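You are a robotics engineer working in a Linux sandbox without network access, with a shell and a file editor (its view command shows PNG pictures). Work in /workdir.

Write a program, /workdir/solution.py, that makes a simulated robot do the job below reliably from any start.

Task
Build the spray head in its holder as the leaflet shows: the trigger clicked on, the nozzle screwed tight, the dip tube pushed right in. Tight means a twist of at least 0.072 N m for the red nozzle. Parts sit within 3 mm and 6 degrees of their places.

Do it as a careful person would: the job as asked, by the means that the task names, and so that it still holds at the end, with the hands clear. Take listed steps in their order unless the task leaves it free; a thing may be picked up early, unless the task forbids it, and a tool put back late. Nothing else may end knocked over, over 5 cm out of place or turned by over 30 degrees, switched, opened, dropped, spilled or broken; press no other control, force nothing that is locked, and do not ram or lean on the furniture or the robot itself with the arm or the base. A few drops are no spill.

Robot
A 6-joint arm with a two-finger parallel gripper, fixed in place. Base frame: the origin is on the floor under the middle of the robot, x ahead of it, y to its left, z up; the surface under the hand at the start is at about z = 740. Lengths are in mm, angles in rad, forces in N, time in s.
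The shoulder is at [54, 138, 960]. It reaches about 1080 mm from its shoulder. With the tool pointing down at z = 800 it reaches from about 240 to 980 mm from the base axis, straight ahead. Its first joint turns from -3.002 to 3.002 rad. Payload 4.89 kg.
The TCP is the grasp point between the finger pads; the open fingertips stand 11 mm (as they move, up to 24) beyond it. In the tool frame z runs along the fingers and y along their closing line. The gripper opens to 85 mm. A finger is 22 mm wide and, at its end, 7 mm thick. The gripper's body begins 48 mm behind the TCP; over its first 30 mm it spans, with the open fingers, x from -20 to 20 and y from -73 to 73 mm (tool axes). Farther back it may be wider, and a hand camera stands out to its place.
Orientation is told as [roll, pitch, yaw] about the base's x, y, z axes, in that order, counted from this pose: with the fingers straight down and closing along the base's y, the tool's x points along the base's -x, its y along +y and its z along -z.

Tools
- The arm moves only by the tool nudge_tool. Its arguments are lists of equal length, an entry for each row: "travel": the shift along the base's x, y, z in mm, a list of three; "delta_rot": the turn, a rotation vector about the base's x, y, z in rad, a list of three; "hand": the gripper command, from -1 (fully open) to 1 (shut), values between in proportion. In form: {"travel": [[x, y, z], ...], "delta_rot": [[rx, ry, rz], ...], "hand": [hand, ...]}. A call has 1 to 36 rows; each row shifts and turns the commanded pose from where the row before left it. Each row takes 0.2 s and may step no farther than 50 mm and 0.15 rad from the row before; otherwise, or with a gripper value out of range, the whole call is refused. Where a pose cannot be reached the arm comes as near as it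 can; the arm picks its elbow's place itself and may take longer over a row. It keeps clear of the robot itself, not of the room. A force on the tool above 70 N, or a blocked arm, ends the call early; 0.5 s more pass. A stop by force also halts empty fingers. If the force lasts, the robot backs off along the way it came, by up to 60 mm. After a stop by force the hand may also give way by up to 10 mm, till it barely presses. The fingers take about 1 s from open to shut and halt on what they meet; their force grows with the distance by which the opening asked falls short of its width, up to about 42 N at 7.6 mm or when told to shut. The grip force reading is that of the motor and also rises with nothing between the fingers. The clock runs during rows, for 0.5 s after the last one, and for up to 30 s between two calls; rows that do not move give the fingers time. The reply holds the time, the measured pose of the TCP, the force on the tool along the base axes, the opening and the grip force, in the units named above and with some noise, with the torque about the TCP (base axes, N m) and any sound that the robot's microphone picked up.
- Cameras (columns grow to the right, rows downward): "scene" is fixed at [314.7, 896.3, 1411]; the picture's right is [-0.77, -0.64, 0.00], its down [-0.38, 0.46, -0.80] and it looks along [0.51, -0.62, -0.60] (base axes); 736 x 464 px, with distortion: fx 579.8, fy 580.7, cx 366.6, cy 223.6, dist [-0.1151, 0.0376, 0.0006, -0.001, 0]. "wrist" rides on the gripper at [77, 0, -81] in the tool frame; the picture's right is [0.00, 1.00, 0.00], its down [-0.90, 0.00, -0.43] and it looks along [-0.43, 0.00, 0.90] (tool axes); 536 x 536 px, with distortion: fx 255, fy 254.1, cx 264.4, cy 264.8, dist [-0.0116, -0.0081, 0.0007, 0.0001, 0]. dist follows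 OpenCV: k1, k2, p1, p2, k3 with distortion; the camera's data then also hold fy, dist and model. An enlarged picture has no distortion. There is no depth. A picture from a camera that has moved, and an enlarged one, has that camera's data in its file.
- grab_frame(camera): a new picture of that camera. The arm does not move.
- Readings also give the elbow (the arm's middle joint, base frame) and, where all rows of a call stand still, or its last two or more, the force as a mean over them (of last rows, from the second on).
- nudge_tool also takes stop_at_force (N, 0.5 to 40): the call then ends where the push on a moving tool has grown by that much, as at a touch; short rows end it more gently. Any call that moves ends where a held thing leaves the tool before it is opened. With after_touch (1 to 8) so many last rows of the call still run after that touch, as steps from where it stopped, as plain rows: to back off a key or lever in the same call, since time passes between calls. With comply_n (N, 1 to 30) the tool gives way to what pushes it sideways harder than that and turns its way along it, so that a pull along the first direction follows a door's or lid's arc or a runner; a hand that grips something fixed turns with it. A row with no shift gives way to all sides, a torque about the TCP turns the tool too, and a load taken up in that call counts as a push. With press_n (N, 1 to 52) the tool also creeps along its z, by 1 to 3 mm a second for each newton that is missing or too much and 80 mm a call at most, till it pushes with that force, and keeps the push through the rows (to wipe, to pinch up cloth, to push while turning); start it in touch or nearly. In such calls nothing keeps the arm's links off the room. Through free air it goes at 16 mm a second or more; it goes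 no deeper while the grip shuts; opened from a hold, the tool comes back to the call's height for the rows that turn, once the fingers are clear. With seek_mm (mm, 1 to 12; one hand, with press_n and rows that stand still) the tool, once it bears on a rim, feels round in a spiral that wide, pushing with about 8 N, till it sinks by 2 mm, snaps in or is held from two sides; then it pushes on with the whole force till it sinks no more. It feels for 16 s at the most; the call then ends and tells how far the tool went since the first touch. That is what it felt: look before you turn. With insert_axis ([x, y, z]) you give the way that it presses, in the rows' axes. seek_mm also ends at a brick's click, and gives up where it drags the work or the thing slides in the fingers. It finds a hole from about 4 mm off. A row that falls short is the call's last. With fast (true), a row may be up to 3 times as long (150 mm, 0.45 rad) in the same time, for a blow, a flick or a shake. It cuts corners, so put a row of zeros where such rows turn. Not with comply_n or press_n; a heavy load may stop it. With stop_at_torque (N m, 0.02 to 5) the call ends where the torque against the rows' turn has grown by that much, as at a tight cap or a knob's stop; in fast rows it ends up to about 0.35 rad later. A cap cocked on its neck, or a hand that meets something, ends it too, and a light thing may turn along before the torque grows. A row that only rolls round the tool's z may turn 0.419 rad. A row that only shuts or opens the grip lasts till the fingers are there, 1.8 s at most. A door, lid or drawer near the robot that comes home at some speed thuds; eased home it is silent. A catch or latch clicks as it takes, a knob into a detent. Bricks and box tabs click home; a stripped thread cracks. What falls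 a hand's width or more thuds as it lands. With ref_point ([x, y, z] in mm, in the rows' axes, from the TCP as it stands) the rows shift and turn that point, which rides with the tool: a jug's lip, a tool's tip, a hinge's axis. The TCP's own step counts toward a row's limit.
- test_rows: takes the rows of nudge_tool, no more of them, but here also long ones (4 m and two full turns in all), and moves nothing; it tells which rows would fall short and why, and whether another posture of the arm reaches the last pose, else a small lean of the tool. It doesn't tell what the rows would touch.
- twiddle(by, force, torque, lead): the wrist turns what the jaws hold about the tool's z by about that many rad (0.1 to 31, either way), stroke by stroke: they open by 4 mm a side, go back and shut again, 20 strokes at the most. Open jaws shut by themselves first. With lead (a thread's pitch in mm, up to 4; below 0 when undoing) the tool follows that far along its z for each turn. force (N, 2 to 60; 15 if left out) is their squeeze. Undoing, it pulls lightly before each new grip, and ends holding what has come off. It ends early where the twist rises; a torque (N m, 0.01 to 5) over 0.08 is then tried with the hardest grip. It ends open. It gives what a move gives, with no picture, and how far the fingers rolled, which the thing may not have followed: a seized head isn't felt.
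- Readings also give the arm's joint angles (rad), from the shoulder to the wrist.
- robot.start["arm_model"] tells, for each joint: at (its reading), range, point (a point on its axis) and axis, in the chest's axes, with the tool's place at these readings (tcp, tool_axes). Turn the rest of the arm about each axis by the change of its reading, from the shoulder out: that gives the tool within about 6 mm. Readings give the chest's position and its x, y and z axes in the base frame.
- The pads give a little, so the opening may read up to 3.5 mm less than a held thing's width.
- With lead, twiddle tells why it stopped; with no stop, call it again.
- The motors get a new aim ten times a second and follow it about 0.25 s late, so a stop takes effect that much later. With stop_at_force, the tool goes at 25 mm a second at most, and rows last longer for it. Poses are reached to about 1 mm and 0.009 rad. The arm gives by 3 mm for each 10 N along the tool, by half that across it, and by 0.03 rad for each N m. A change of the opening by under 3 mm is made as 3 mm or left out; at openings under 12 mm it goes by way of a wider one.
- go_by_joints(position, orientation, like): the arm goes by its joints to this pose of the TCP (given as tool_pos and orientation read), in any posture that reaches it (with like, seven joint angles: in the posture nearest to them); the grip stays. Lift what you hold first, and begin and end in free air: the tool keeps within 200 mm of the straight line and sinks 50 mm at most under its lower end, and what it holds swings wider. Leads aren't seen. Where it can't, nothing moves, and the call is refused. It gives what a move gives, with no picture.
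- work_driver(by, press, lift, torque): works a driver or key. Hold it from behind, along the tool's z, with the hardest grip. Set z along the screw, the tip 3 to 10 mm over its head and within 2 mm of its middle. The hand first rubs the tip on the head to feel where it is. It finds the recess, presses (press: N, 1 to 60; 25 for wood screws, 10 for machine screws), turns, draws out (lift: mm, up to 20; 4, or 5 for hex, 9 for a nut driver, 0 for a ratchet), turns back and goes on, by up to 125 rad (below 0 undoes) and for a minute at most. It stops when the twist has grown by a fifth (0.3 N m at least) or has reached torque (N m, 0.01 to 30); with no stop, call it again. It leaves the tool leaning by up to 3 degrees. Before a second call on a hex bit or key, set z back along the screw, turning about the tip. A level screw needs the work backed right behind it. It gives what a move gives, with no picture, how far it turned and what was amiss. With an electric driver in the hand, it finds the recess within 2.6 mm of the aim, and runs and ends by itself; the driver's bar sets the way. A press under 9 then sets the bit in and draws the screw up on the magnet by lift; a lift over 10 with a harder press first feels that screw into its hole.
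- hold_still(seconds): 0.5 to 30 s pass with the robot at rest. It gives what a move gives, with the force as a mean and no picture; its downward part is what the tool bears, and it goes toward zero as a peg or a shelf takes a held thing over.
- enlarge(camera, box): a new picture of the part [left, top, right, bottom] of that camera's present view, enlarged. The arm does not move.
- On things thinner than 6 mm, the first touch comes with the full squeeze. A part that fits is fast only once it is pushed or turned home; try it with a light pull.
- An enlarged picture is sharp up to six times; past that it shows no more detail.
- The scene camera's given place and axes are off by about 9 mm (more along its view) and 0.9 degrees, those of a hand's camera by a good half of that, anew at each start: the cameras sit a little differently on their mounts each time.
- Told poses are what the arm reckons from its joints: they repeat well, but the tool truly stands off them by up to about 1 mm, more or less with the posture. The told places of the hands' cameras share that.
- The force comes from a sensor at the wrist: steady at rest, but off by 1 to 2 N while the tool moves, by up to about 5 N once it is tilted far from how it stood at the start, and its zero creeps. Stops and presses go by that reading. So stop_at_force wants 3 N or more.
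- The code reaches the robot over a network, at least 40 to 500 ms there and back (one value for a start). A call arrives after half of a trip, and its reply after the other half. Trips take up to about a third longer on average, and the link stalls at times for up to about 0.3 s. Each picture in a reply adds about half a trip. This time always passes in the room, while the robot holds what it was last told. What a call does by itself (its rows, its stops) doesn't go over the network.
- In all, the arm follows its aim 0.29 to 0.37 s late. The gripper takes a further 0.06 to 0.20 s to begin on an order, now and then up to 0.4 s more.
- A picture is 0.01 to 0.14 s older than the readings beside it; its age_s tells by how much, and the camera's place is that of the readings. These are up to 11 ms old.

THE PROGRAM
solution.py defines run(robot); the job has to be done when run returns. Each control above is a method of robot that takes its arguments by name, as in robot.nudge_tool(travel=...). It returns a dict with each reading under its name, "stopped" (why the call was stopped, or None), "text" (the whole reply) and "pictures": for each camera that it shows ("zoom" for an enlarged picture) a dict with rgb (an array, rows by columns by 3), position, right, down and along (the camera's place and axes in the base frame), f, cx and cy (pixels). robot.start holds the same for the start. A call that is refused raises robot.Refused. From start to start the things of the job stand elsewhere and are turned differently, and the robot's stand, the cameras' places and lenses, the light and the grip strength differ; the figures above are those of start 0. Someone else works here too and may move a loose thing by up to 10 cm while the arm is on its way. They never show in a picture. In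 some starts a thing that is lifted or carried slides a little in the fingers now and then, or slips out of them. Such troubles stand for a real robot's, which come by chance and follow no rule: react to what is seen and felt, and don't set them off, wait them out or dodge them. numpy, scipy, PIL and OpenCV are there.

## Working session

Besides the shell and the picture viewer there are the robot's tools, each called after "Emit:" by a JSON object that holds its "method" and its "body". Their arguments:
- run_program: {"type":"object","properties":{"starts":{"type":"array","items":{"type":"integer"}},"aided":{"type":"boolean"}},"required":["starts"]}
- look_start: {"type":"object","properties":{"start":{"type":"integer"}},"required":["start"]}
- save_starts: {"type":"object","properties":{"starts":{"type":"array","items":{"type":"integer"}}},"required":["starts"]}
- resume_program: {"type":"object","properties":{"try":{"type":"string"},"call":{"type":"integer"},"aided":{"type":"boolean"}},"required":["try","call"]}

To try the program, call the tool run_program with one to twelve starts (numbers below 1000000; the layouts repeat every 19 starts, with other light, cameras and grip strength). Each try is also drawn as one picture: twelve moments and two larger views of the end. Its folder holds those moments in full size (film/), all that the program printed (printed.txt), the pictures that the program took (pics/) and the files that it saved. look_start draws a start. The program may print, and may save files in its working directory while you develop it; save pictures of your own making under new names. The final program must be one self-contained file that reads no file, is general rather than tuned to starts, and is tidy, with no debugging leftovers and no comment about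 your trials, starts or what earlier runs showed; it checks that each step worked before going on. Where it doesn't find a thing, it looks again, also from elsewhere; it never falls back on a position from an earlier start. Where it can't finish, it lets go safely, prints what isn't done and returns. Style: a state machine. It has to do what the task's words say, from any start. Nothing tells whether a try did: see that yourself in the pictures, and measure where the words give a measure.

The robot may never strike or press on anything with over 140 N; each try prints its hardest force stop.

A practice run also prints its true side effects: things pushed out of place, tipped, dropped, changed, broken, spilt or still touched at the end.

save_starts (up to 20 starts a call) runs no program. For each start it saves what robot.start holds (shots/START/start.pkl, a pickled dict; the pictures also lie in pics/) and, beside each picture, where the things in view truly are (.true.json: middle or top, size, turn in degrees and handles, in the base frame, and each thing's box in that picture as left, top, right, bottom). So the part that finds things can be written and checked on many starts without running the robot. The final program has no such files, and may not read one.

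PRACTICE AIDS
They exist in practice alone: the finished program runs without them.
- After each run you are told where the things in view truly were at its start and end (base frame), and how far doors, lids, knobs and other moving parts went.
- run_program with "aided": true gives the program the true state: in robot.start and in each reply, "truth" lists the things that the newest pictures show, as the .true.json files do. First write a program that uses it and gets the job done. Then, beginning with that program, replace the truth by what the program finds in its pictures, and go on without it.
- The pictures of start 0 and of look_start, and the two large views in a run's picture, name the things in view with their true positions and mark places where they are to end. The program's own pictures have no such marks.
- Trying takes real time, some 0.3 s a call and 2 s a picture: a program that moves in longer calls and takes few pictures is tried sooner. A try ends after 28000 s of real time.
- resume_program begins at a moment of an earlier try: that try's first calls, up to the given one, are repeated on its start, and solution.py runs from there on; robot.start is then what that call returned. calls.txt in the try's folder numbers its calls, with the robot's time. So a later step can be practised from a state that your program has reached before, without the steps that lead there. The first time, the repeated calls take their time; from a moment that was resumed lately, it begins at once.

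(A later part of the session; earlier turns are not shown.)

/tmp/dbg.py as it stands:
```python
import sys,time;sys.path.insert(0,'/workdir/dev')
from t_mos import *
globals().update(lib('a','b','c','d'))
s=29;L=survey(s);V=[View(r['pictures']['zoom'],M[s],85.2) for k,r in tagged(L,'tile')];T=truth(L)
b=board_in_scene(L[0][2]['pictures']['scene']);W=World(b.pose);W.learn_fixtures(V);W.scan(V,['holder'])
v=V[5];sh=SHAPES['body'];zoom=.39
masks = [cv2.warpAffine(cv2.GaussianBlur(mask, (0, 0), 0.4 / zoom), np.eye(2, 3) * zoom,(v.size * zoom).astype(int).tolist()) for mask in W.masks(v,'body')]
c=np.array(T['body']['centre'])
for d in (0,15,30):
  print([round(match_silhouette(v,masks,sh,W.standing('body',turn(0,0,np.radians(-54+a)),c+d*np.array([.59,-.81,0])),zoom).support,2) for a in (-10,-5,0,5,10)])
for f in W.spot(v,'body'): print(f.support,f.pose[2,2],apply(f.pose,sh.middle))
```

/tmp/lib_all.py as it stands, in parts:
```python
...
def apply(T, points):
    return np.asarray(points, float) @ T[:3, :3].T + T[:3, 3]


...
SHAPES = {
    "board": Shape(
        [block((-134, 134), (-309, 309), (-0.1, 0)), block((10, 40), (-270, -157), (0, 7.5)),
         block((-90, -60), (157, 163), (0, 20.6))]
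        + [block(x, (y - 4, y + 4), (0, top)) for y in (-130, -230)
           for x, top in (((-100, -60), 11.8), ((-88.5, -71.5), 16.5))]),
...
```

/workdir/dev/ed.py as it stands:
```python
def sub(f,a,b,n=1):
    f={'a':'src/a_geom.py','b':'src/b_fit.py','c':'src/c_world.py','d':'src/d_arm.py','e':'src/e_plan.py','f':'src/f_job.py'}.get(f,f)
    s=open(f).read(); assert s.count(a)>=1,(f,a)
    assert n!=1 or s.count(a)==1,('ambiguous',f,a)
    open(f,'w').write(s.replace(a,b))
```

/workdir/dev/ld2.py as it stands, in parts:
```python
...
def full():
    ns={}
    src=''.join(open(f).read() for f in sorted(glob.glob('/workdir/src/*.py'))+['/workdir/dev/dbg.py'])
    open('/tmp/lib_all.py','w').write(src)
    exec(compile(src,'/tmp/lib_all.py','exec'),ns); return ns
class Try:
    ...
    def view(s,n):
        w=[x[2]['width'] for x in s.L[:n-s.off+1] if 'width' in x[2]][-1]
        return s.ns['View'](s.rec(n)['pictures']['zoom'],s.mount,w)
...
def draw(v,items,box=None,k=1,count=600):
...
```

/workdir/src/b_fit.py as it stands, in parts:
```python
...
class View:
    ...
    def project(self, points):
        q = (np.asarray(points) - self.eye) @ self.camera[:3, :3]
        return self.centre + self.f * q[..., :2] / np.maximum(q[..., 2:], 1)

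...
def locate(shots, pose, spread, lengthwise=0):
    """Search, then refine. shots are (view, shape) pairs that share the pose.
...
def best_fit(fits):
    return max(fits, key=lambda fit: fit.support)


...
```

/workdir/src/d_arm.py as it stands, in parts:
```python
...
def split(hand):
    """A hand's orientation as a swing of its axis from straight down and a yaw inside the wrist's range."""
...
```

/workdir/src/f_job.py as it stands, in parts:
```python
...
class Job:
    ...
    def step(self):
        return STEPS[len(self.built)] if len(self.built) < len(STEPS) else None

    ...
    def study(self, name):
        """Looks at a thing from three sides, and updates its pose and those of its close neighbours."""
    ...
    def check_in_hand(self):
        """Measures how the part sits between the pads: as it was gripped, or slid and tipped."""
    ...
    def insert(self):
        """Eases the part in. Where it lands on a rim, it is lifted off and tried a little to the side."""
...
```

```bash
cd /workdir && cat dev/ld2.py && cat dev/ed.py && nproc && python3 - <<'E'
import glob,re,collections
rows=collections.defaultdict(list)
for d in sorted(glob.glob('runs/02[4-9]*')+glob.glob('runs/030*')):
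    try: L=open(d+'/debug.txt').read().split('\n')
    except: continue
    H=[l for l in L if ' in hand ' in l]
    for a,b in zip(H[::2],H[1::2]):
        m=[re.match(r'\[(\d+)\] in hand (\w+) ([\d.]+) \[(.*?)\] \[(.*?)\]',x) for x in (a,b)]
        if not all(m): continue
        rows[m[0][2]].append((d,int(m[0][1]),float(m[0][3]),float(m[1][3]),[float(x) for x in m[0][4].split()],[float(x) for x in m[1][4].split()],[float(x) for x in m[1][5].split()]))
R={'spring':8.9,'pin':10.5,'piston':14,'nozzle':15,'trigger':30,'body':50,'tube':80}
for n,r in rows.items():
    ad=[x for x in r if x[3]>x[2]+1.5/R[n] and abs(x[5][2])>1.0]
    print(n,len(r),'adopted with dz>1',len(ad))
    for x in ad[:25]: print('   ',x)
E
```

```text
import pickle,glob,sys,os,numpy as np,cv2
def full():
    ns={}
    src=''.join(open(f).read() for f in sorted(glob.glob('/workdir/src/*.py'))+['/workdir/dev/dbg.py'])
    open('/tmp/lib_all.py','w').write(src)
    exec(compile(src,'/tmp/lib_all.py','exec'),ns); return ns
class Try:
    def __init__(s,ns,run):
        s.ns=ns; s.dir=glob.glob(f'/workdir/runs/{run}')[0]
        s.L=pickle.load(open(s.dir+'/log.pkl','rb')); s.S=pickle.load(open(s.dir+'/states.pkl','rb'))
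        s.off=min(s.S)
        pics=sorted(glob.glob(s.dir+'/pics/*_zoom.png'),key=lambda f:int(os.path.basename(f).split('_')[0]))
        en=[k for k,x in enumerate(s.L) if 'zoom' in x[2]['pictures'] and k>0]
        s.files=dict(zip(en[::-1],pics[::-1]))
    def job(s,n):
        name,data,reading=pickle.loads(s.S[n]); job=object.__new__(s.ns['Job']); job.__dict__.update(s.ns['_revive'](data)); job.arm.reading=reading
        s.mount=job.arm.mount
        return job
    def rec(s,n):
        r=s.L[n-s.off][2]
        if 'zoom' in r['pictures'] and 'rgb' not in r['pictures']['zoom']:
            r=dict(r,pictures=dict(zoom=dict(r['pictures']['zoom'],rgb=cv2.imread(s.files[n-s.off])[...,::-1].copy())))
        return r
    def view(s,n):
        w=[x[2]['width'] for x in s.L[:n-s.off+1] if 'width' in x[2]][-1]
        return s.ns['View'](s.rec(n)['pictures']['zoom'],s.mount,w)
    def truth(s,n,name):
        for x in s.L[:n-s.off+1][::-1]:
            for t in x[2].get('truth') or []:
                if t['name'].split()[-1]==name: return t
def draw(v,items,box=None,k=1,count=600):
    im=np.ascontiguousarray(v.rgb)
    x0,y0,x1,y1=box or (0,0,*v.size)
    im=cv2.resize(im[y0:y1,x0:x1],None,fx=k,fy=k,interpolation=cv2.INTER_CUBIC)
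    for it in items:
        px=v.edges(it[0],it[1],count)[1] if not isinstance(it,np.ndarray) else v.project(it)
        for u,w in px: cv2.circle(im,(int(round((u-x0+.5)*k-.5)),int(round((w-y0+.5)*k-.5))),1 if k>1 else 0,(255,255,0),-1)
    return im[...,::-1]
def sub(f,a,b,n=1):
    f={'a':'src/a_geom.py','b':'src/b_fit.py','c':'src/c_world.py','d':'src/d_arm.py','e':'src/e_plan.py','f':'src/f_job.py'}.get(f,f)
    s=open(f).read(); assert s.count(a)>=1,(f,a)
    assert n!=1 or s.count(a)==1,('ambiguous',f,a)
    open(f,'w').write(s.replace(a,b))
2
body 186 adopted with dz>1 25
    ('runs/024_start58', 43, 0.78, 0.86, [-0.62, 0.01, 0.0], [-1.14, -0.14, 1.46], [0.0, 0.02, 0.0])
    ('runs/025_start60', 55, 0.68, 0.8, [-1.61, 0.05, -0.0], [0.07, -0.12, -1.35], [-0.0, -0.0, -0.0])
    ('runs/025_start60', 139, 0.54, 0.87, [0.23, -0.0, -0.0], [2.65, -0.01, -3.24], [-0.0, -0.01, -0.0])
    ('runs/025_start62', 41, 0.4, 0.54, [-0.26, 0.21, 0.0], [-0.42, 0.19, -4.9], [-0.02, -0.0, 0.01])
    ('runs/025_start62', 54, 0.35, 0.44, [3.08, 0.18, 0.0], [4.54, -0.06, -3.06], [0.01, -0.1, 0.0])
    ('runs/025_start66', 53, 0.31, 0.51, [2.33, -0.05, 0.0], [3.19, -0.13, 7.21], [0.0, 0.05, 0.0])
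    ('runs/025_start67', 53, 0.4, 0.59, [-2.29, -0.06, 0.0], [-2.87, -0.27, -1.93], [-0.0, -0.07, 0.02])
    ('runs/025_start68', 53, 0.3, 0.39, [0.38, -0.05, 0.0], [-0.09, 0.16, 4.24], [0.0, -0.05, -0.0])
    ('runs/027_start72', 40, 0.58, 0.87, [0.96, -0.22, -0.0], [1.69, -0.26, -1.78], [-0.01, -0.0, -0.01])
    ('runs/027_start74', 99, 0.8, 0.89, [0.04, -0.08, -0.0], [0.07, -0.02, -1.35], [0.01, -0.03, 0.0])
    ('runs/027_start77', 40, 0.67, 0.75, [-0.15, -0.28, -0.0], [0.99, -0.55, -1.08], [0.0, -0.0, 0.02])
    ('runs/027_start84', 114, 0.67, 0.88, [-0.1, 0.15, -0.0], [0.56, 0.09, -1.46], [0.0, -0.01, 0.01])
    ('runs/027_start84', 117, 0.67, 0.91, [2.38, -0.12, 0.0], [0.58, -0.23, 3.19], [-0.01, -0.06, -0.01])
    ('runs/028_start81', 42, 0.56, 0.85, [-0.4, -0.39, -0.0], [1.24, -0.32, -1.03], [-0.01, 0.01, 0.01])
    ('runs/028_start81', 56, 0.71, 0.81, [0.95, 0.19, -0.0], [1.14, 0.0, 2.44], [0.02, 0.07, -0.01])
    ('runs/028_start81', 68, 0.72, 0.79, [-2.15, -0.05, -0.0], [-2.25, -0.15, 1.23], [0.01, -0.0, 0.01])
    ('runs/028_start88', 40, 0.55, 0.82, [-0.86, -0.05, -0.0], [0.5, -0.14, -1.52], [-0.01, 0.0, -0.0])
    ('runs/028_start91', 41, 0.24, 0.31, [-0.83, 0.31, -0.0], [-2.13, 0.53, -3.35], [-0.02, 0.12, 0.0])
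    ('runs/028_start91', 231, 0.6, 0.88, [0.49, -0.24, -0.0], [1.05, -0.3, -1.54], [-0.01, -0.01, -0.0])
    ('runs/028_start91', 241, 0.21, 0.32, [-0.75, 0.47, -0.0], [0.02, 0.67, 5.95], [-0.0, 0.12, -0.04])
    ('runs/028_start91', 274, 0.64, 0.9, [0.63, -0.07, -0.0], [1.06, -0.14, -1.17], [0.0, -0.01, -0.0])
    ('runs/029_start91', 41, 0.25, 0.37, [0.83, 0.27, 0.0], [2.11, -0.12, 6.87], [-0.0, -0.09, 0.0])
    ('runs/029_start91', 77, 0.6, 0.88, [1.0, -0.21, -0.0], [1.47, -0.21, -1.5], [-0.0, -0.01, -0.0])
    ('runs/030_start103', 42, 0.71, 0.88, [-1.56, 0.09, -0.0], [-1.9, 0.02, 1.45], [0.01, -0.0, 0.0])
    ('runs/030_start110', 40, 0.68, 0.86, [-1.12, -0.13, -0.0], [-0.21, -0.1, -1.26], [-0.0, -0.0, -0.0])
spring 135 adopted with dz>1 2
    ('runs/030_start96', 124, 0.57, 0.74, [1.54, 0.11, 0.0], [2.98, 0.03, -3.72], [0.01, 0.02, -0.0])
    ('runs/030_start96', 127, 0.55, 0.73, [0.76, -0.41, -0.0], [1.94, -0.01, -4.5], [0.01, 0.0, -0.01])
piston 130 adopted with dz>1 9
    ('runs/024_start39', 142, 0.64, 0.9, [0.97, -0.11, 0.0], [-0.66, 0.04, 1.71], [0.0, -0.02, -0.04])
    ('runs/024_start57', 108, 0.65, 0.84, [-0.02, 0.13, 0.0], [-1.08, -0.14, 1.14], [0.03, -0.02, -0.01])
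    ('runs/025_start60', 405, 0.5, 0.85, [-0.02, -0.14, -0.0], [1.48, -0.0, -2.43], [-0.03, -0.03, -0.04])
    ('runs/025_start60', 494, 0.62, 0.84, [0.24, 0.04, 0.0], [1.52, 0.03, -2.11], [-0.02, -0.03, 0.01])
    ('runs/025_start60', 659, 0.66, 0.88, [0.01, 0.13, -0.0], [1.41, 0.03, -2.21], [-0.01, -0.02, -0.02])
    ('runs/025_start68', 180, 0.73, 0.91, [-0.04, -0.06, 0.0], [-1.21, -0.1, 1.2], [0.02, -0.03, 0.01])
    ('runs/025_start68', 211, 0.79, 0.91, [0.01, -0.05, 0.0], [-0.93, -0.06, 1.12], [0.0, -0.01, 0.01])
    ('runs/027_start76', 156, 0.66, 0.85, [0.31, 0.09, 0.0], [-0.6, -0.18, 1.01], [0.03, -0.02, -0.0])
    ('runs/028_start88', 143, 0.66, 0.89, [0.43, 0.11, -0.0], [1.21, 0.09, -1.26], [-0.01, -0.02, -0.02])
trigger 155 adopted with dz>1 6
    ('runs/024_start41', 229, 0.48, 0.77, [1.38, -0.18, 0.0], [-0.24, -0.07, 2.93], [-0.01, 0.08, 0.0])
    ('runs/024_start58', 156, 0.52, 0.84, [0.54, -0.42, 0.0], [-0.39, -0.33, 2.38], [0.0, 0.07, 0.01])
    ('runs/025_start60', 695, 0.72, 0.84, [-0.25, -0.2, -0.0], [0.3, -0.18, -1.25], [-0.01, -0.03, 0.0])
    ('runs/025_start62', 441, 0.41, 0.61, [0.02, -0.36, 0.0], [-1.57, -0.13, 5.01], [0.01, 0.03, -0.01])
    ('runs/028_start82', 144, 0.82, 0.9, [-0.01, -0.06, 0.0], [-1.04, 0.01, 1.01], [0.01, -0.01, 0.01])
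    ('runs/028_start91', 402, 0.51, 0.74, [0.85, 0.16, 0.0], [-0.53, 0.17, 2.4], [-0.0, 0.07, -0.02])
pin 99 adopted with dz>1 0
nozzle 117 adopted with dz>1 42
    ('runs/025_start60', 943, 0.4, 0.92, [0.69, -0.11, -0.0], [2.38, -0.01, -2.23], [-0.0, 0.01, -0.0])
    ('runs/025_start60', 978, 0.57, 0.72, [-1.04, -0.01, -0.0], [0.39, 0.01, -1.26], [0.0, 0.11, 0.01])
    ('runs/025_start60', 981, 0.74, 0.9, [0.04, -0.06, -0.0], [1.7, 0.07, -2.17], [0.01, -0.09, -0.0])
    ('runs/025_start62', 694, 0.57, 0.95, [-1.31, 0.09, -0.0], [-0.36, 0.0, -1.3], [0.01, -0.0, -0.0])
    ('runs/026_start61', 578, 0.53, 0.95, [0.46, 0.01, -0.0], [1.63, 0.02, -1.89], [0.01, 0.0, 0.01])
    ('runs/027_start70', 301, 0.51, 0.95, [0.79, -0.1, -0.0], [2.0, 0.08, -1.72], [-0.02, 0.0, -0.01])
    ('runs/027_start71', 572, 0.65, 0.96, [0.39, -0.05, -0.0], [1.38, 0.05, -1.58], [-0.0, -0.0, -0.02])
    ('runs/027_start72', 456, 0.7, 0.99, [1.13, -0.02, -0.0], [1.97, 0.01, -1.44], [0.0, -0.01, 0.01])
    ('runs/027_start72', 478, 0.68, 0.98, [0.26, -0.05, -0.0], [1.52, 0.07, -2.17], [-0.01, -0.01, -0.01])
    ('runs/027_start73', 493, 0.66, 0.98, [-0.58, -0.07, -0.0], [0.56, 0.03, -1.72], [0.0, -0.0, -0.02])
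    ('runs/027_start74', 430, 0.74, 0.96, [0.42, 0.0, -0.0], [1.16, 0.03, -1.01], [-0.0, -0.0, -0.01])
    ('runs/027_start75', 336, 0.48, 0.95, [-0.6, -0.19, -0.0], [0.82, -0.03, -1.67], [0.02, 0.0, -0.02])
    ('runs/027_start75', 371, 0.58, 0.92, [-0.7, 0.07, -0.0], [0.46, -0.05, -1.28], [0.02, 0.01, 0.02])
    ('runs/027_start83', 336, 0.59, 0.95, [-0.78, 0.1, -0.0], [0.38, -0.02, -1.94], [0.02, -0.0, -0.02])
    ('runs/027_start84', 445, 0.58, 0.96, [-0.85, 0.08, -0.0], [0.31, 0.07, -2.04], [-0.0, -0.01, -0.01])
    ('runs/027_start84', 494, 0.54, 0.99, [-0.56, 0.1, -0.0], [0.6, 0.06, -2.06], [-0.0, -0.0, -0.0])
    ('runs/028_start78', 247, 0.6, 0.95, [-0.75, -0.23, -0.0], [0.35, 0.02, -1.57], [-0.02, -0.0, 0.02])
    ('runs/028_start79', 390, 0.53, 0.95, [-0.14, 0.11, -0.0], [0.89, 0.05, -1.51], [-0.01, 0.0, 0.04])
    ('runs/028_start80', 226, 0.58, 0.96, [0.38, 0.14, -0.0], [1.42, -0.01, -1.55], [0.01, -0.0, 0.03])
    ('runs/028_start81', 349, 0.52, 0.94, [0.1, -0.1, -0.0], [1.55, -0.03, -2.34], [-0.0, -0.0, 0.02])
    ('runs/028_start82', 230, 0.56, 0.96, [0.59, 0.13, -0.0], [1.6, -0.01, -1.44], [0.0, -0.0, 0.04])
    ('runs/028_start85', 310, 0.55, 0.91, [0.52, 0.09, -0.0], [1.33, -0.03, -1.27], [0.02, -0.0, 0.01])
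    ('runs/028_start85', 313, 0.44, 0.9, [-2.34, -0.12, -0.0], [-0.45, -0.03, -1.87], [-0.01, 0.03, -0.01])
    ('runs/028_start86', 275, 0.69, 0.99, [0.24, 0.01, -0.0], [1.38, 0.14, -1.22], [-0.02, 0.01, -0.01])
    ('runs/028_start88', 303, 0.49, 0.94, [0.84, 0.02, -0.0], [2.26, 0.01, -2.65], [0.03, -0.0, -0.0])
tube 125 adopted with dz>1 13
    ('runs/024_start41', 362, 0.73, 0.75, [-0.79, 0.08, -0.0], [0.09, -0.21, 2.87], [-0.0, -0.01, -0.0])
    ('runs/025_start60', 1080, 0.69, 0.73, [1.91, -0.21, 0.0], [1.9, -0.14, -1.79], [-0.0, -0.03, -0.0])
    ('runs/026_start61', 663, 0.71, 0.74, [0.36, 0.04, 0.0], [0.15, -0.11, 2.47], [-0.0, -0.03, -0.0])
    ('runs/027_start70', 336, 0.66, 0.8, [0.37, 0.03, 0.0], [-0.48, -0.0, 2.37], [0.01, -0.02, -0.0])
    ('runs/027_start72', 536, 0.74, 0.82, [-1.47, 0.03, 0.0], [-0.54, -0.22, 3.62], [0.01, -0.03, -0.0])
    ('runs/027_start73', 557, 0.56, 0.84, [-2.1, 0.15, 0.0], [-0.24, 0.09, 1.01], [0.01, -0.03, 0.0])
    ('runs/027_start83', 398, 0.63, 0.67, [-0.07, 0.11, 0.0], [-0.23, 0.14, 2.2], [0.0, -0.03, -0.0])
    ('runs/027_start84', 536, 0.74, 0.85, [0.08, 0.01, 0.0], [-0.55, -0.01, 1.52], [-0.0, -0.01, -0.0])
    ('runs/028_start78', 284, 0.61, 0.73, [-0.15, -0.24, -0.0], [-0.18, -0.15, 3.08], [-0.0, -0.02, -0.0])
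    ('runs/028_start79', 425, 0.68, 0.71, [0.76, -0.0, 0.0], [-0.29, -0.25, 2.89], [0.0, -0.03, -0.0])
    ('runs/028_start85', 348, 0.67, 0.72, [-0.88, -0.02, -0.0], [-0.73, 0.05, 1.74], [-0.01, -0.01, -0.0])
    ('runs/028_start91', 566, 0.33, 0.39, [0.33, -0.6, 0.0], [0.32, -0.6, -2.45], [0.01, -0.18, 0.0])
    ('runs/030_start98', 369, 0.67, 0.69, [-0.0, 0.04, 0.0], [-0.28, 0.02, 1.91], [-0.01, -0.02, -0.0])
```

```bash
cd /workdir && python3 - <<'E'
import sys; sys.path.insert(0,'dev')
from ed import sub
sub('f','''        firm = locate(shots, self.held, (2, 0.3, 0, 0.01, 0, 0.004))
''','''        firm = best_fit(method(shots, self.held, (2, 0.3, 0, 0.01, 0, 0.004)) for method in (refine, locate))
''')
sub('f','''        names = ["holder"] * (not self.holder_known) + [self.step.part] * (self.held is None)
        if any(name not in self.world.poses for name in names):
            return self.survey
        for name in names:
            self.study(name)
''','''        for name in ["holder"] * (not self.holder_known) + [self.step.part] * (self.held is None):
            if name not in self.world.poses:
                return self.survey
            self.study(name)
''')
E
cat src/d_arm.py src/e_plan.py
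```

```text
# ---------------------------------------------------------------- the arm

SHOULDER = np.array([60.0, 0.0, 960.0])
NOZZLE_PITCH = 2.0


def hand_command(width):
    return float(np.clip(1 - width / 42.6, -1, 1))


Posture = namedtuple("Posture", "base stretch roll sideways joints")


def posture(hand):
    """Base angle, shoulder-to-wrist distance, wrist roll, sideways lean and wrist joint places for a hand pose."""
    axis = hand[:3, 2]
    wrist = hand[:3, 3] - 242.2 * axis
    base = heading(wrist - SHOULDER) - np.arcsin(134 / max(norm((wrist - SHOULDER)[:2]), 135))
    side = np.array([-np.sin(base), np.cos(base), 0])
    knuckle = unit(np.cross(side, axis))
    level = np.cross(axis, knuckle)
    roll = np.arctan2(np.cross(level, hand[:3, 1]) @ axis, level @ hand[:3, 1])
    joints = wrist + np.cumsum([0 * side, 99.7 * knuckle, -67 * side, -67 * side], 0)
    return Posture(base, norm(joints[-1] - SHOULDER), roll, axis @ side, joints)


def reachable(hand):
    arm = posture(hand)
    return 300 < arm.stretch < 809 and abs(arm.roll) < 2.95 and abs(arm.sideways) < 0.8 and hand[2, 2] < -0.6


def split(hand):
    """A hand's orientation as a swing of its axis from straight down and a yaw inside the wrist's range."""
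    axis = hand[:3, 2]
    swing = np.cross(-UP, axis)
    swing *= angle_between(-UP, axis) / max(norm(swing), 1e-9)
    base, _, roll, *_ = posture(hand)
    yaw = heading(-(turn(*-swing) @ hand)[:3, 0])
    return np.r_[hand[:3, 3], swing, base - roll + wrap(yaw - base + roll)]


def between(start, goal, step, turn_step=0.13):
    """Poses from start (left out) to goal, along a straight line."""
    a, b = split(start), split(goal)
    n = int(np.ceil(max(norm(b[:3] - a[:3]) / step, (norm(b[3:6] - a[3:6]) + abs(b[6] - a[6])) / turn_step, 1)))
    return [shift(*s[:3]) @ turn(*s[3:6]) @ hand_at((0, 0, 0), s[6]) for s in np.linspace(a, b, n + 1)[1:]]


class Arm:
    """Moves in absolute poses, the grip, and the wrist camera."""

    def __init__(self, robot):
        self.robot = robot
        self.reading = robot.start
        self.aim = self.pose
        self.command = hand_command(self.width)
        self.mount = CAMERA_ON_HAND
        self.clicks = 0
        picture = robot.start["pictures"]["wrist"]
        self.lens = picture["f"], np.array([picture["cx"], picture["cy"]]), np.array(picture["rgb"].shape[1::-1])

    @property
    def pose(self):
        T = shift(*self.reading["tool_pos"])
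        T[:3, :3] = Rotation.from_euler("xyz", self.reading["orientation"]).as_matrix()
        return T @ hand_at((0, 0, 0))

    @property
    def width(self):
        return self.reading["width"]

    @property
    def force(self):
        return np.array(self.reading["wrist_force"])

    def follow(self, poses, **options):
        """Runs through the poses, one a row. Returns why the arm stopped early, or None."""
        poses = [shift(*(pose[:3, 3].round(1) - pose[:3, 3])) @ pose for pose in poses]  # rows count in 0.1 mm
        for first in range(0, len(poses), 36):
            part = [self.aim] + poses[first:first + 36]
            self.reading = self.robot.nudge_tool(
                travel=[(b - a)[:3, 3].tolist() for a, b in zip(part, part[1:])],
                delta_rot=[rotvec(b @ inv(a)).tolist() for a, b in zip(part, part[1:])],
                hand=[self.command] * (len(part) - 1), **options)
            self.clicks += any(sound in str(self.reading.get("heard")) for sound in ("snap", "click"))
            if self.reading["stopped"]:
                self.aim = self.pose
                if "left the tool" in self.reading["stopped"]:
                    raise Setback("the part has left the fingers")
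                return self.reading["stopped"]
            self.aim = part[-1]
        return None

    def move(self, *goals, step=40.0):
        """Moves through free air, and makes sure that the hand got there."""
        poses = [self.aim]
        for goal in goals:
            upright = norm((goal - poses[-1])[:2, 3]) < 2
            poses += between(poses[-1], goal, min(step, 15) if upright else step) + [goal]
        stopped = self.follow(poses[1:])
        if stopped or norm((self.pose - goals[-1])[:3, 3]) > 4:
            self.aim = self.pose
            raise Setback(f"a move fell short ({stopped})")
        self.aim = shift(*(0.25 * (self.pose - self.aim)[:3, 3]).round(1)) @ self.aim  # keeps track of any drift

    def give_way(self, way):
        """Takes away the push along a direction."""
        self.follow([shift(*way * ((self.pose - self.aim)[:3, 3] @ way)) @ self.aim])

    def feel(self, offset, step=1.5):
        """Shifts the hand slowly, as far as the offset or a touch. Returns how far short a touch has left it.

        The force reading is only steady at rest, so a stop counts once a small further push meets resistance.
        """
        start, goal, way, free = self.aim, shift(*offset) @ self.aim, unit(offset), self.force
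        for _ in range(5):
            stopped = self.follow(between(self.aim, goal, step) + [goal], stop_at_force=6)
            if stopped:
                self.aim = shift(*(way * ((self.pose - start)[:3, 3] @ way)).round(1)) @ start
                self.follow([shift(*1.3 * way) @ self.aim])
            if (free - self.force) @ way > 2 or norm(free - self.force) > 5:
                self.give_way(way)
                break
            if not stopped or (goal - self.aim)[:3, 3] @ way < 0.3:
                return 0.0
        return max((goal - self.pose)[:3, 3] @ way, 0.0)

    def press(self, way, force, travel):
        """Pushes on in small steps until a click, or up to this force or travel. Returns whether it met the force."""
        start, free, clicks, push = self.pose, self.force, self.clicks, 0.0
        while self.clicks == clicks and push < force and (self.pose - start)[:3, 3] @ way < travel:
            if self.follow([shift(*way * (0.8 - 0.8 * way[2])) @ self.aim] * 2):
                break
            push = (free - self.force) @ way
            dbg('press', (self.pose - start)[:3, 3], push, self.force, self.reading['ft_torque'], self.width)  #DBG
        self.give_way(way)
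        return push >= force

    def screw(self, angle, torque):
        """Turns what is held along its thread (back, if angle < 0). Returns whether the twist reached the torque."""
        lead = NOZZLE_PITCH if angle > 0 else -NOZZLE_PITCH
        self.reading = self.robot.twiddle(by=angle, force=15, torque=torque, lead=lead)
        dbg('twiddled', {k: self.reading.get(k) for k in ('stopped', 'heard', 'fingers rolled', 'strokes', 'width')})  #DBG
        self.aim, self.command = self.pose, hand_command(self.width)
        return "torque asked" in str(self.reading["stopped"])

    def set_grip(self, width):
        self.command = hand_command(width)
        self.follow([self.aim])

    def look(self, point, radius):
        """An enlarged picture of a ball round a point."""
        q = apply(inv(self.pose @ self.mount), point)
        f, centre, size = self.lens
        half = np.clip(f * radius * norm(q) / q[2] ** 2, size.min() / 12, size.min() / 2)
        middle = np.clip(f * q[:2] / q[2] + centre, half, size - half)
        box = [int(round(edge)) for edge in (*(middle - half), *(middle + half))]
        return View(self.robot.enlarge(camera="wrist", box=box)["pictures"]["zoom"], self.mount, self.width)


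# ---------------------------------------------------------------- grasps and free room

# hand: its pose in the part's frame; fits: whether the part can be built in while held like this;
# flaw: how much less firm it is than a grip in the middle of the pads.
Grasp = namedtuple("Grasp", "hand width fits flaw")
Hold = namedtuple("Hold", "merit pose grasp opening")
SPINS = np.arange(24) * np.pi / 12

# Attitudes from which the trigger topples onto its belly.
TOPPLING = [turn(0.8, 0, 0) @ ON_BELLY, turn(-0.8, 0, 0) @ ON_BELLY, turn(0, 1.64, 0)]


def leaning(lean, spin=0.0):
    return turn(0, 0, spin) @ turn(0, -lean, 0)


def pinches(point, width, frame=UPRIGHT, depth=0.0, offsets=(0,), fits=False):
    """Grasps that come down a frame's z and close along its y, with the fingertips at a depth beyond a point.

    There are two (the camera on either side) for each offset of the pads from that point.
    """
    hand = shift(*point) @ frame @ backed(hand_at((0, 0, 0)), tip_reach(width) - depth)
    return [Grasp(hand @ shift(offset, 0, 0) @ turn(0, 0, side), width, fits and not offset, 1.5 * bool(offset))
            for offset in offsets for side in (0, np.pi)]


def round_grasps(name, length, depth):
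    """From above, slanted (to stand it up or lay it down), across and end to end. length: of its thick piece."""
    radius, _, height = SHAPES[name].corners.max(0)
    top, width = (0, 0, length - depth), 2 * radius
    slant, reach, aside = min(9.4, length - 8.8), min(radius - 1.6, 5), length / 2 + 3
    return (pinches(top, width, offsets=(0, 7.5, -7.5), fits=True)[::2]
            + pinches(top, width, leaning(0.35))
            + pinches((radius - 9.2, 0, slant), width, leaning(np.pi / 4))
            + pinches((radius - 9.2, 0, length - slant), width, leaning(3 * np.pi / 4))
            + pinches((0, 0, length / 2), width, leaning(np.pi / 2), reach, (0, aside, -aside))
            + pinches((0, 0, height / 2), height, leaning(np.pi / 2) @ turn(0, 0, np.pi / 2), reach, (0, 8, -8)))


def possible(name, grasps):
    """Those grasps in which nothing but the pads touches the part."""
    return [grasp for grasp in grasps
            if box_gap(apply(inv(grasp.hand), SHAPES[name].skin), hand_boxes(grasp.width + 1, grasp.width + 6)) > 0]


GRASPS = {name: possible(name, sum(groups, [])) for name, groups in {
    "body": [pinches((-3, 0, 20), 24, leaning(lean), fits=abs(lean) < 0.4) for lean in np.arange(-8, 8) * 0.39]
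    + [pinches((0, 0, z), 15, leaning(lean, spin), depth)
       for z, lean, depth in ((54, 0.4, 0), (54, 0.8, 0), (60, 1.57, 4), (62, 2.3, 5)) for spin in SPINS[::2]]
    + [pinches((53, 0, 16.5), 33, side @ leaning(lean), 5) for side in ON_SIDE + [UPRIGHT] for lean in (-0.6, 0, 0.6)],
    "spring": [round_grasps("spring", 13.6, 6)],
    "piston": [round_grasps("piston", 18, 4.5)],
    "trigger": [pinches((-8, 0, 4), 23.2, leaning(lean), fits=True) for lean in (0, 0.18, 0.367)]
    + [pinches((-8, 0, 6.6), 23.2, leaning(lean), 2) for lean in (-0.3, 0.9, 1.57, 2.9, 3.34, 3.8)]
    + [pinches((-7, 0, 5), 23.2, leaning(2.49))]
    + [pinches((x, 0, 14.8), 15, leaning(lean), 4) for x in (17, 27) for lean in (-0.2, 0.3, 0.8)]
    + [pinches((x, 0, z), 5.2, leaning(slope) @ side, -1.5)
       for x, z, slope in ((17, 14.8, 0.01), (37.2, 17.4, 0.26)) for side in ON_SIDE],
    "pin": [round_grasps("pin", 20, 4.2)],
    "nozzle": [round_grasps("nozzle", 22, 13)],
    "tube": [pinches((0, 0, z), 6, leaning(np.pi / 2), 3, fits=40 < z < 65)
             for z in (49, 56, 63, 43, 25, 36, 76, 93, 110)],
}.items()}


def likenesses(name, pose):
    """The poses in which a part looks the same."""
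    if not KINDS[name].is_round:
        return [pose]
    axis = pose[:3, 2]
    ends = [placed(pose[:3, 3], heading(axis), angle_between(axis, UP))]
    if name in ("spring", "pin"):
        ends.append(ends[0] @ shift(*2 * SHAPES[name].middle) @ turn(np.pi, 0, 0))
    return [end @ turn(0, 0, spin) for end in ends for spin in (SPINS if abs(axis[2]) > 0.5 else [0])]


def effort(hold, place):
    """Grows with the way and the turn from one hold to another."""
    change = split(place.pose @ place.grasp.hand) - split(hold.pose @ hold.grasp.hand)
    return norm(change[:3]) / 200 + 0.4 * abs(change[6])


class Space:
    """The free room between the known things, leaving out the one that is to be handled."""

    def __init__(self, world, without=None):
        self.world = world
        points = np.concatenate([apply(pose, SHAPES[name].skin[::4 if name == "leaflet" else 1])
                                 for name, pose in world.poses.items() if name != without])
        self.points = points[points[:, 2] > world.ground(points) + 0.5]

    def over_ground(self, hand, boxes):
        corners = boxes[:, list(product((0, 1), (2, 3), (4, 5)))].reshape(-1, 3)
        corners = apply(hand, np.r_[corners, corners * (1, -1, 1)])
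        return (corners[:, 2] - self.world.ground(corners, 2)).min()

    def gap(self, hand, boxes):
        """How near the hand and the wrist come to the things, up to 15 mm."""
        joints = posture(hand).joints
        tall = self.points[self.points[:, 2] > joints[:, 2].min() - 80]
        wrist = min(norm(tall[:, None] - joints, axis=2).min(initial=80), joints[:, 2].min() - BOARD_Z) - 65
        return min(box_gap(apply(inv(hand), self.points), boxes), wrist)

    def standoff(self, hand, opening):
        """How far the hand must back off along its axis to stand in free air, and be free to rise from there."""
        boxes = hand_boxes(0, opening)
        for distance in range(15, 100, 4):
            if all(self.gap(raised(backed(hand, distance), height), boxes) > 9 for height in (0, 20, 45)):
                return distance
        return 100

    def best_hold(self, poses, grasp, least, sink):
        """The pose at which the hand has most room for this grasp and for coming and going, or None.

        least is the room that will do, and sink how far the fingertips may reach into the ground.
        """
        best = None
        for pose in poses:
            hand = pose @ grasp.hand
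            if not (reachable(hand) and reachable(raised(hand, 30)) and reachable(backed(hand, 30))):
                continue
            arm, lean = posture(hand), angle_between(hand[:3, 2], -UP)
            ease = -grasp.flaw - 0.5 * abs(arm.roll) - 3 * lean - max(0, arm.stretch - 790) / 10
            ease -= 3 * self.world.snags_at(hand)
            ways = [backed(hand, distance) for distance in (0, 7, 16, 30, 55)]
            ways += [raised(hand, height) for height in (10, 25) if lean > 0.1]
            for spare in (9, 5.5):
                opening = max(grasp.width + spare, 13)
                boxes, room = hand_boxes(grasp.width, opening), min(spare, 7)
                enough = max(least, best.merit - ease if best else least)
                if room < enough or self.over_ground(hand, boxes) < -sink:
                    continue
                for way in ways:
                    room = min(room, self.gap(way, boxes)) if room >= enough else room
                if room >= enough:
                    best = Hold(room + ease, pose, grasp, opening)
        return best

    def holds(self, poses, grasps, least=2.0, sink=0.3):
        """The holds that these grasps allow, the best first."""
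        holds = [self.best_hold(poses, grasp, least, sink) for grasp in grasps]
        return sorted(filter(None, holds), key=lambda hold: -hold.merit)

    def lifted(self, poses, boxes, least):
        """A row of poses, raised into one hump that is just clear of the things and least above the ground."""
        count, needs = np.arange(len(poses)), np.array(poses)[:, 2, 3]
        ramps = 20 * (abs(count - count[:, None]) - 1).clip(0)
        while needs.max() < 1100:
            levels = (needs - ramps).max(1)
            levels = np.minimum(np.maximum.accumulate(levels), np.maximum.accumulate(levels[::-1])[::-1])
            way = [raised(pose, level - pose[2, 3]) for pose, level in zip(poses, levels)]
            blocked = [self.over_ground(pose, boxes) < least or self.gap(pose, boxes) < 9 for pose in way]
            if not any(blocked):
                return way
            needs = np.where(blocked, levels + 10, needs)
        return []

    def route(self, start, goal, boxes):
        """The corners of a way that keeps as low as is clear."""
        least = 32 if norm((goal - start)[:2, 3]) > 40 else 8
        reach = max(812, posture(start).stretch, posture(goal).stretch) + 1
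        for line in ([start, goal], [start, self.detour(start, goal), goal]):
            poses = [start] + [pose for a, b in zip(line, line[1:]) for pose in between(a, b, 15)]
            way = self.lifted(poses, boxes, least)
            if way and all(posture(pose).stretch < reach for pose in way):
                steps = np.diff([split(pose) for pose in [start] + way + [goal]], axis=0)
                bends = norm([steps[:-1], steps[1:], steps[1:] - steps[:-1]], axis=2).min(0) > 0.01
                return [pose for pose, bend in zip(way, bends) if bend] + [goal]
        raise Setback("there is no clear way")

    def detour(self, start, goal):
        """A pose half way, drawn toward the robot but not toward the table's edge."""
        poses = [start] + between(start, goal, 15)
        middle = poses[len(poses) // 2]
        room = np.clip(apply(inv(self.world.poses["board"]), middle[:3, 3])[0] + 70, 0, 90)
        return shift(*unit((SHOULDER - middle[:3, 3]) * (1, 1, 0)) * room) @ middle

    def viewpoint(self, point, height, back, left, boxes):
        """A hand pose from which the camera sees a point; it backs toward the robot as far as need be."""
        yaw = heading(point - SHOULDER) - 0.15
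        for more, lean in product(range(0, 300, 15), (0, 0.15, 0.3, 0.45, 0.6)):
            hand = hand_at((0, 0, 0), yaw, lean)
            eye = apply(placed((*point[:2], BOARD_Z), yaw), (-back - more, left, height))
            hand[:3, 3] = eye - apply(hand, CAMERA_ON_HAND[:3, 3])
            across, down, along = apply(inv(hand @ CAMERA_ON_HAND), point)
            if (-0.62 < down / along < 0.05 and abs(across) < 0.55 * along and reachable(hand)
                    and self.over_ground(hand, boxes) > 40 and self.gap(hand, boxes) > 14):
                return hand
        raise Setback("there is no place to look from")

    def resting_poses(self, name, stance, near):
        """Poses in which a part could rest on the board, with room round it and within easy reach."""
        things = cKDTree(self.points[self.points[:, 2] > BOARD_Z + 1, :2])
        grid = [(x, y, 0) for x in range(-90, 91, 15) for y in range(-260, 261, 15)]
        spots = apply(self.world.poses["board"], grid)
        merit = (np.minimum(things.query(spots[:, :2])[0], 75) - 0.08 * norm(spots - near, axis=1)
                 - 0.5 * (norm(spots[:, :2], axis=1) - 780).clip(0) - (self.world.beyond_board(spots) + 75).clip(0))
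        chosen, poses = [], []
        for spot in spots[np.argsort(-merit)]:
            if len(chosen) < 4 and all(norm(spot - other) > 60 for other in chosen):
                chosen.append(spot)
        for spot, yaw in product(chosen, SPINS[:1] if KINDS[name].is_round and stance is UPRIGHT else SPINS[::2]):
            pose = self.world.standing(name, turn(0, 0, yaw) @ stance, spot)
            points = apply(pose, SHAPES[name].skin[::5])
            if things.query(points[:, :2])[0].min() > 12 and self.world.beyond_board(points).max() < -10:
                poses.append(pose)
        return poses

    def releases(self, name, pose, grasp):
        """The holds at which this grasp can let a part go so that it comes to rest at a pose."""
        holds = self.holds(likenesses(name, pose), [grasp], sink=3.5)
        if holds or name != "trigger" or not np.allclose(pose[2, :3], ON_BELLY[2, :3]):
            return holds
        middle, yaw = apply(pose, SHAPES[name].middle), turn(0, 0, heading(pose[:3, 0]))
        tipped = [self.world.standing(name, yaw @ stance, middle) for stance in TOPPLING]
        return [hold._replace(merit=hold.merit - 3) for hold in self.holds(tipped, [grasp])]

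    def grippable(self, name, poses, grasps):
        """Pairs of a merit and a pose from which one of the grasps can take the part, the best first."""
        rated = [(hold.merit, pose) for pose in poses for hold in self.holds(likenesses(name, pose), grasps)[:1]]
        return sorted(rated, key=lambda entry: -entry[0])

    def regrasps(self, name, holds, wanted):
        """Pairs of a hold and a place to put the part down, which lead on to one of the wanted grasps.

        The search runs backward: first the stances that the wanted grasps can take it from, then those one further.
        """
        pending = [self.resting_poses(name, stance, self.world.middle(name)) for stance in KINDS[name].stances]
        while holds and wanted and pending:
            rated = [self.grippable(name, poses, wanted) for poses in pending]
            pending, pairs = [poses for poses, useful in zip(pending, rated) if not useful], []
            for hold in holds:
                if not pairs or hold.merit > pairs[0][0].merit - 2:
                    pairs += [(hold, place._replace(merit=place.merit + merit - effort(hold, place)))
                              for useful in rated for merit, pose in useful[:24]
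                              for place in self.releases(name, pose, hold.grasp)]
            if pairs:
                return pairs
            wanted = [grasp for grasp in GRASPS[name]
                      if any(self.releases(name, pose, grasp) for useful in rated for _, pose in useful[:24:3])]
        return []

    def shove(self, name):
        """The first and the last pose of shut fingers that push a part out of a corner, or None."""
        world, shape, boxes = self.world, SHAPES[name], hand_boxes(0, 0)
        skin = apply(world.poses[name], shape.skin)
        target = apply(world.poses[name], shape.ends[-1][0] if shape.ends else shape.middle)
        bottom, top = skin[:, 2].min(), skin[norm((skin - target)[:, :2], axis=1) < 11, 2].max()
        things = cKDTree(self.points[self.points[:, 2] > bottom + 2, :2])
        ways = np.array([(length * np.cos(a), length * np.sin(a), 0) for length in (14, 26) for a in SPINS])
        to_edge = world.beyond_board(target + ways) * np.sign(world.beyond_board(target))
        rooms = 2 / (1 / things.query((target + ways)[:, :2])[0].clip(1, 60) + 1 / to_edge.clip(1, 60))
        heights = [z for z in world.ground(target) + np.array((1.5, 4, 7, 10, 13.5)) if z < top - 0.3]
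        for k, z in sorted(product(range(len(ways)), heights), key=lambda option: option[1] / 3 - rooms[option[0]]):
            for side in SPINS[::6]:
                hand = hand_at((*target[:2], z + tip_reach(0)), heading(ways[k]) + side)
                backs = [shift(*-distance * unit(ways[k])) @ hand for distance in range(8, 100, 2)]
                first = next((pose for pose in backs if box_gap(apply(inv(pose), skin), boxes) > 2), backs[-1])
                poses = [raised(first, height) for height in (40, 20, 8)]
                poses += [shift(*share * ways[k]) @ first for share in np.linspace(0, 1.15, 5)]
                if all(reachable(pose) and self.over_ground(pose, boxes) > 1 and self.gap(pose, boxes) > 1.5
                       for pose in poses):
                    return first, poses[-1]
        return None
```

```bash
cd /workdir && python3 - <<'E'
import sys; sys.path.insert(0,'/workdir/dev')
from ld2 import *
ns=full(); globals().update(ns); ns['dov']=lambda *a:None
np.set_printoptions(precision=2,suppress=True,linewidth=220)
ns['dbg']=lambda *a: print(*a)
T=Try(ns,'030_start96')
job=T.job(117)
for n in (118,121,124,127):
    job.arm.look=lambda p,r: T.view(n)
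    job.check_in_hand()
    print(n, apply(job.held,SHAPES['spring'].middle))
# why the body was lost in the wide picture
job=T.job(17); v=T.view(19)
cv2.imwrite('/tmp/a.png',draw(v,[(SHAPES['body'],job.world.poses['body'])]))
print(v.project(apply(job.world.poses['body'],SHAPES['body'].corners)).min(0),v.project(apply(job.world.poses['body'],SHAPES['body'].corners)).max(0),v.size)
E
```

```text
in hand spring 0.66 [-1.16 -0.42  0.  ] [-0. -0. -0.]
in hand spring 0.69 [-1.82 -0.05  0.  ] [-0.01 -0.14  0.  ]
118 [-1.16 -0.42 24.65]
in hand spring 0.76 [-0.11  0.4   0.  ] [ 0.01 -0.   -0.  ]
in hand spring 0.67 [-0.8   0.31  3.03] [ 0.01 -0.02 -0.  ]
121 [-1.27 -0.02 24.65]
in hand spring 0.73 [ 0.01 -0.04  0.  ] [-0.  0. -0.]
in hand spring 0.62 [-0.69 -0.23  3.5 ] [-0.   -0.08 -0.  ]
124 [-1.26 -0.06 24.65]
in hand spring 0.73 [-0.04  0.02 -0.  ] [-0.  0. -0.]
in hand spring 0.64 [-0.74 -0.28  3.43] [-0.01 -0.08 -0.  ]
127 [-1.31 -0.04 24.65]
[316.81 302.27] [374.81 356.5 ] [536 536]
```

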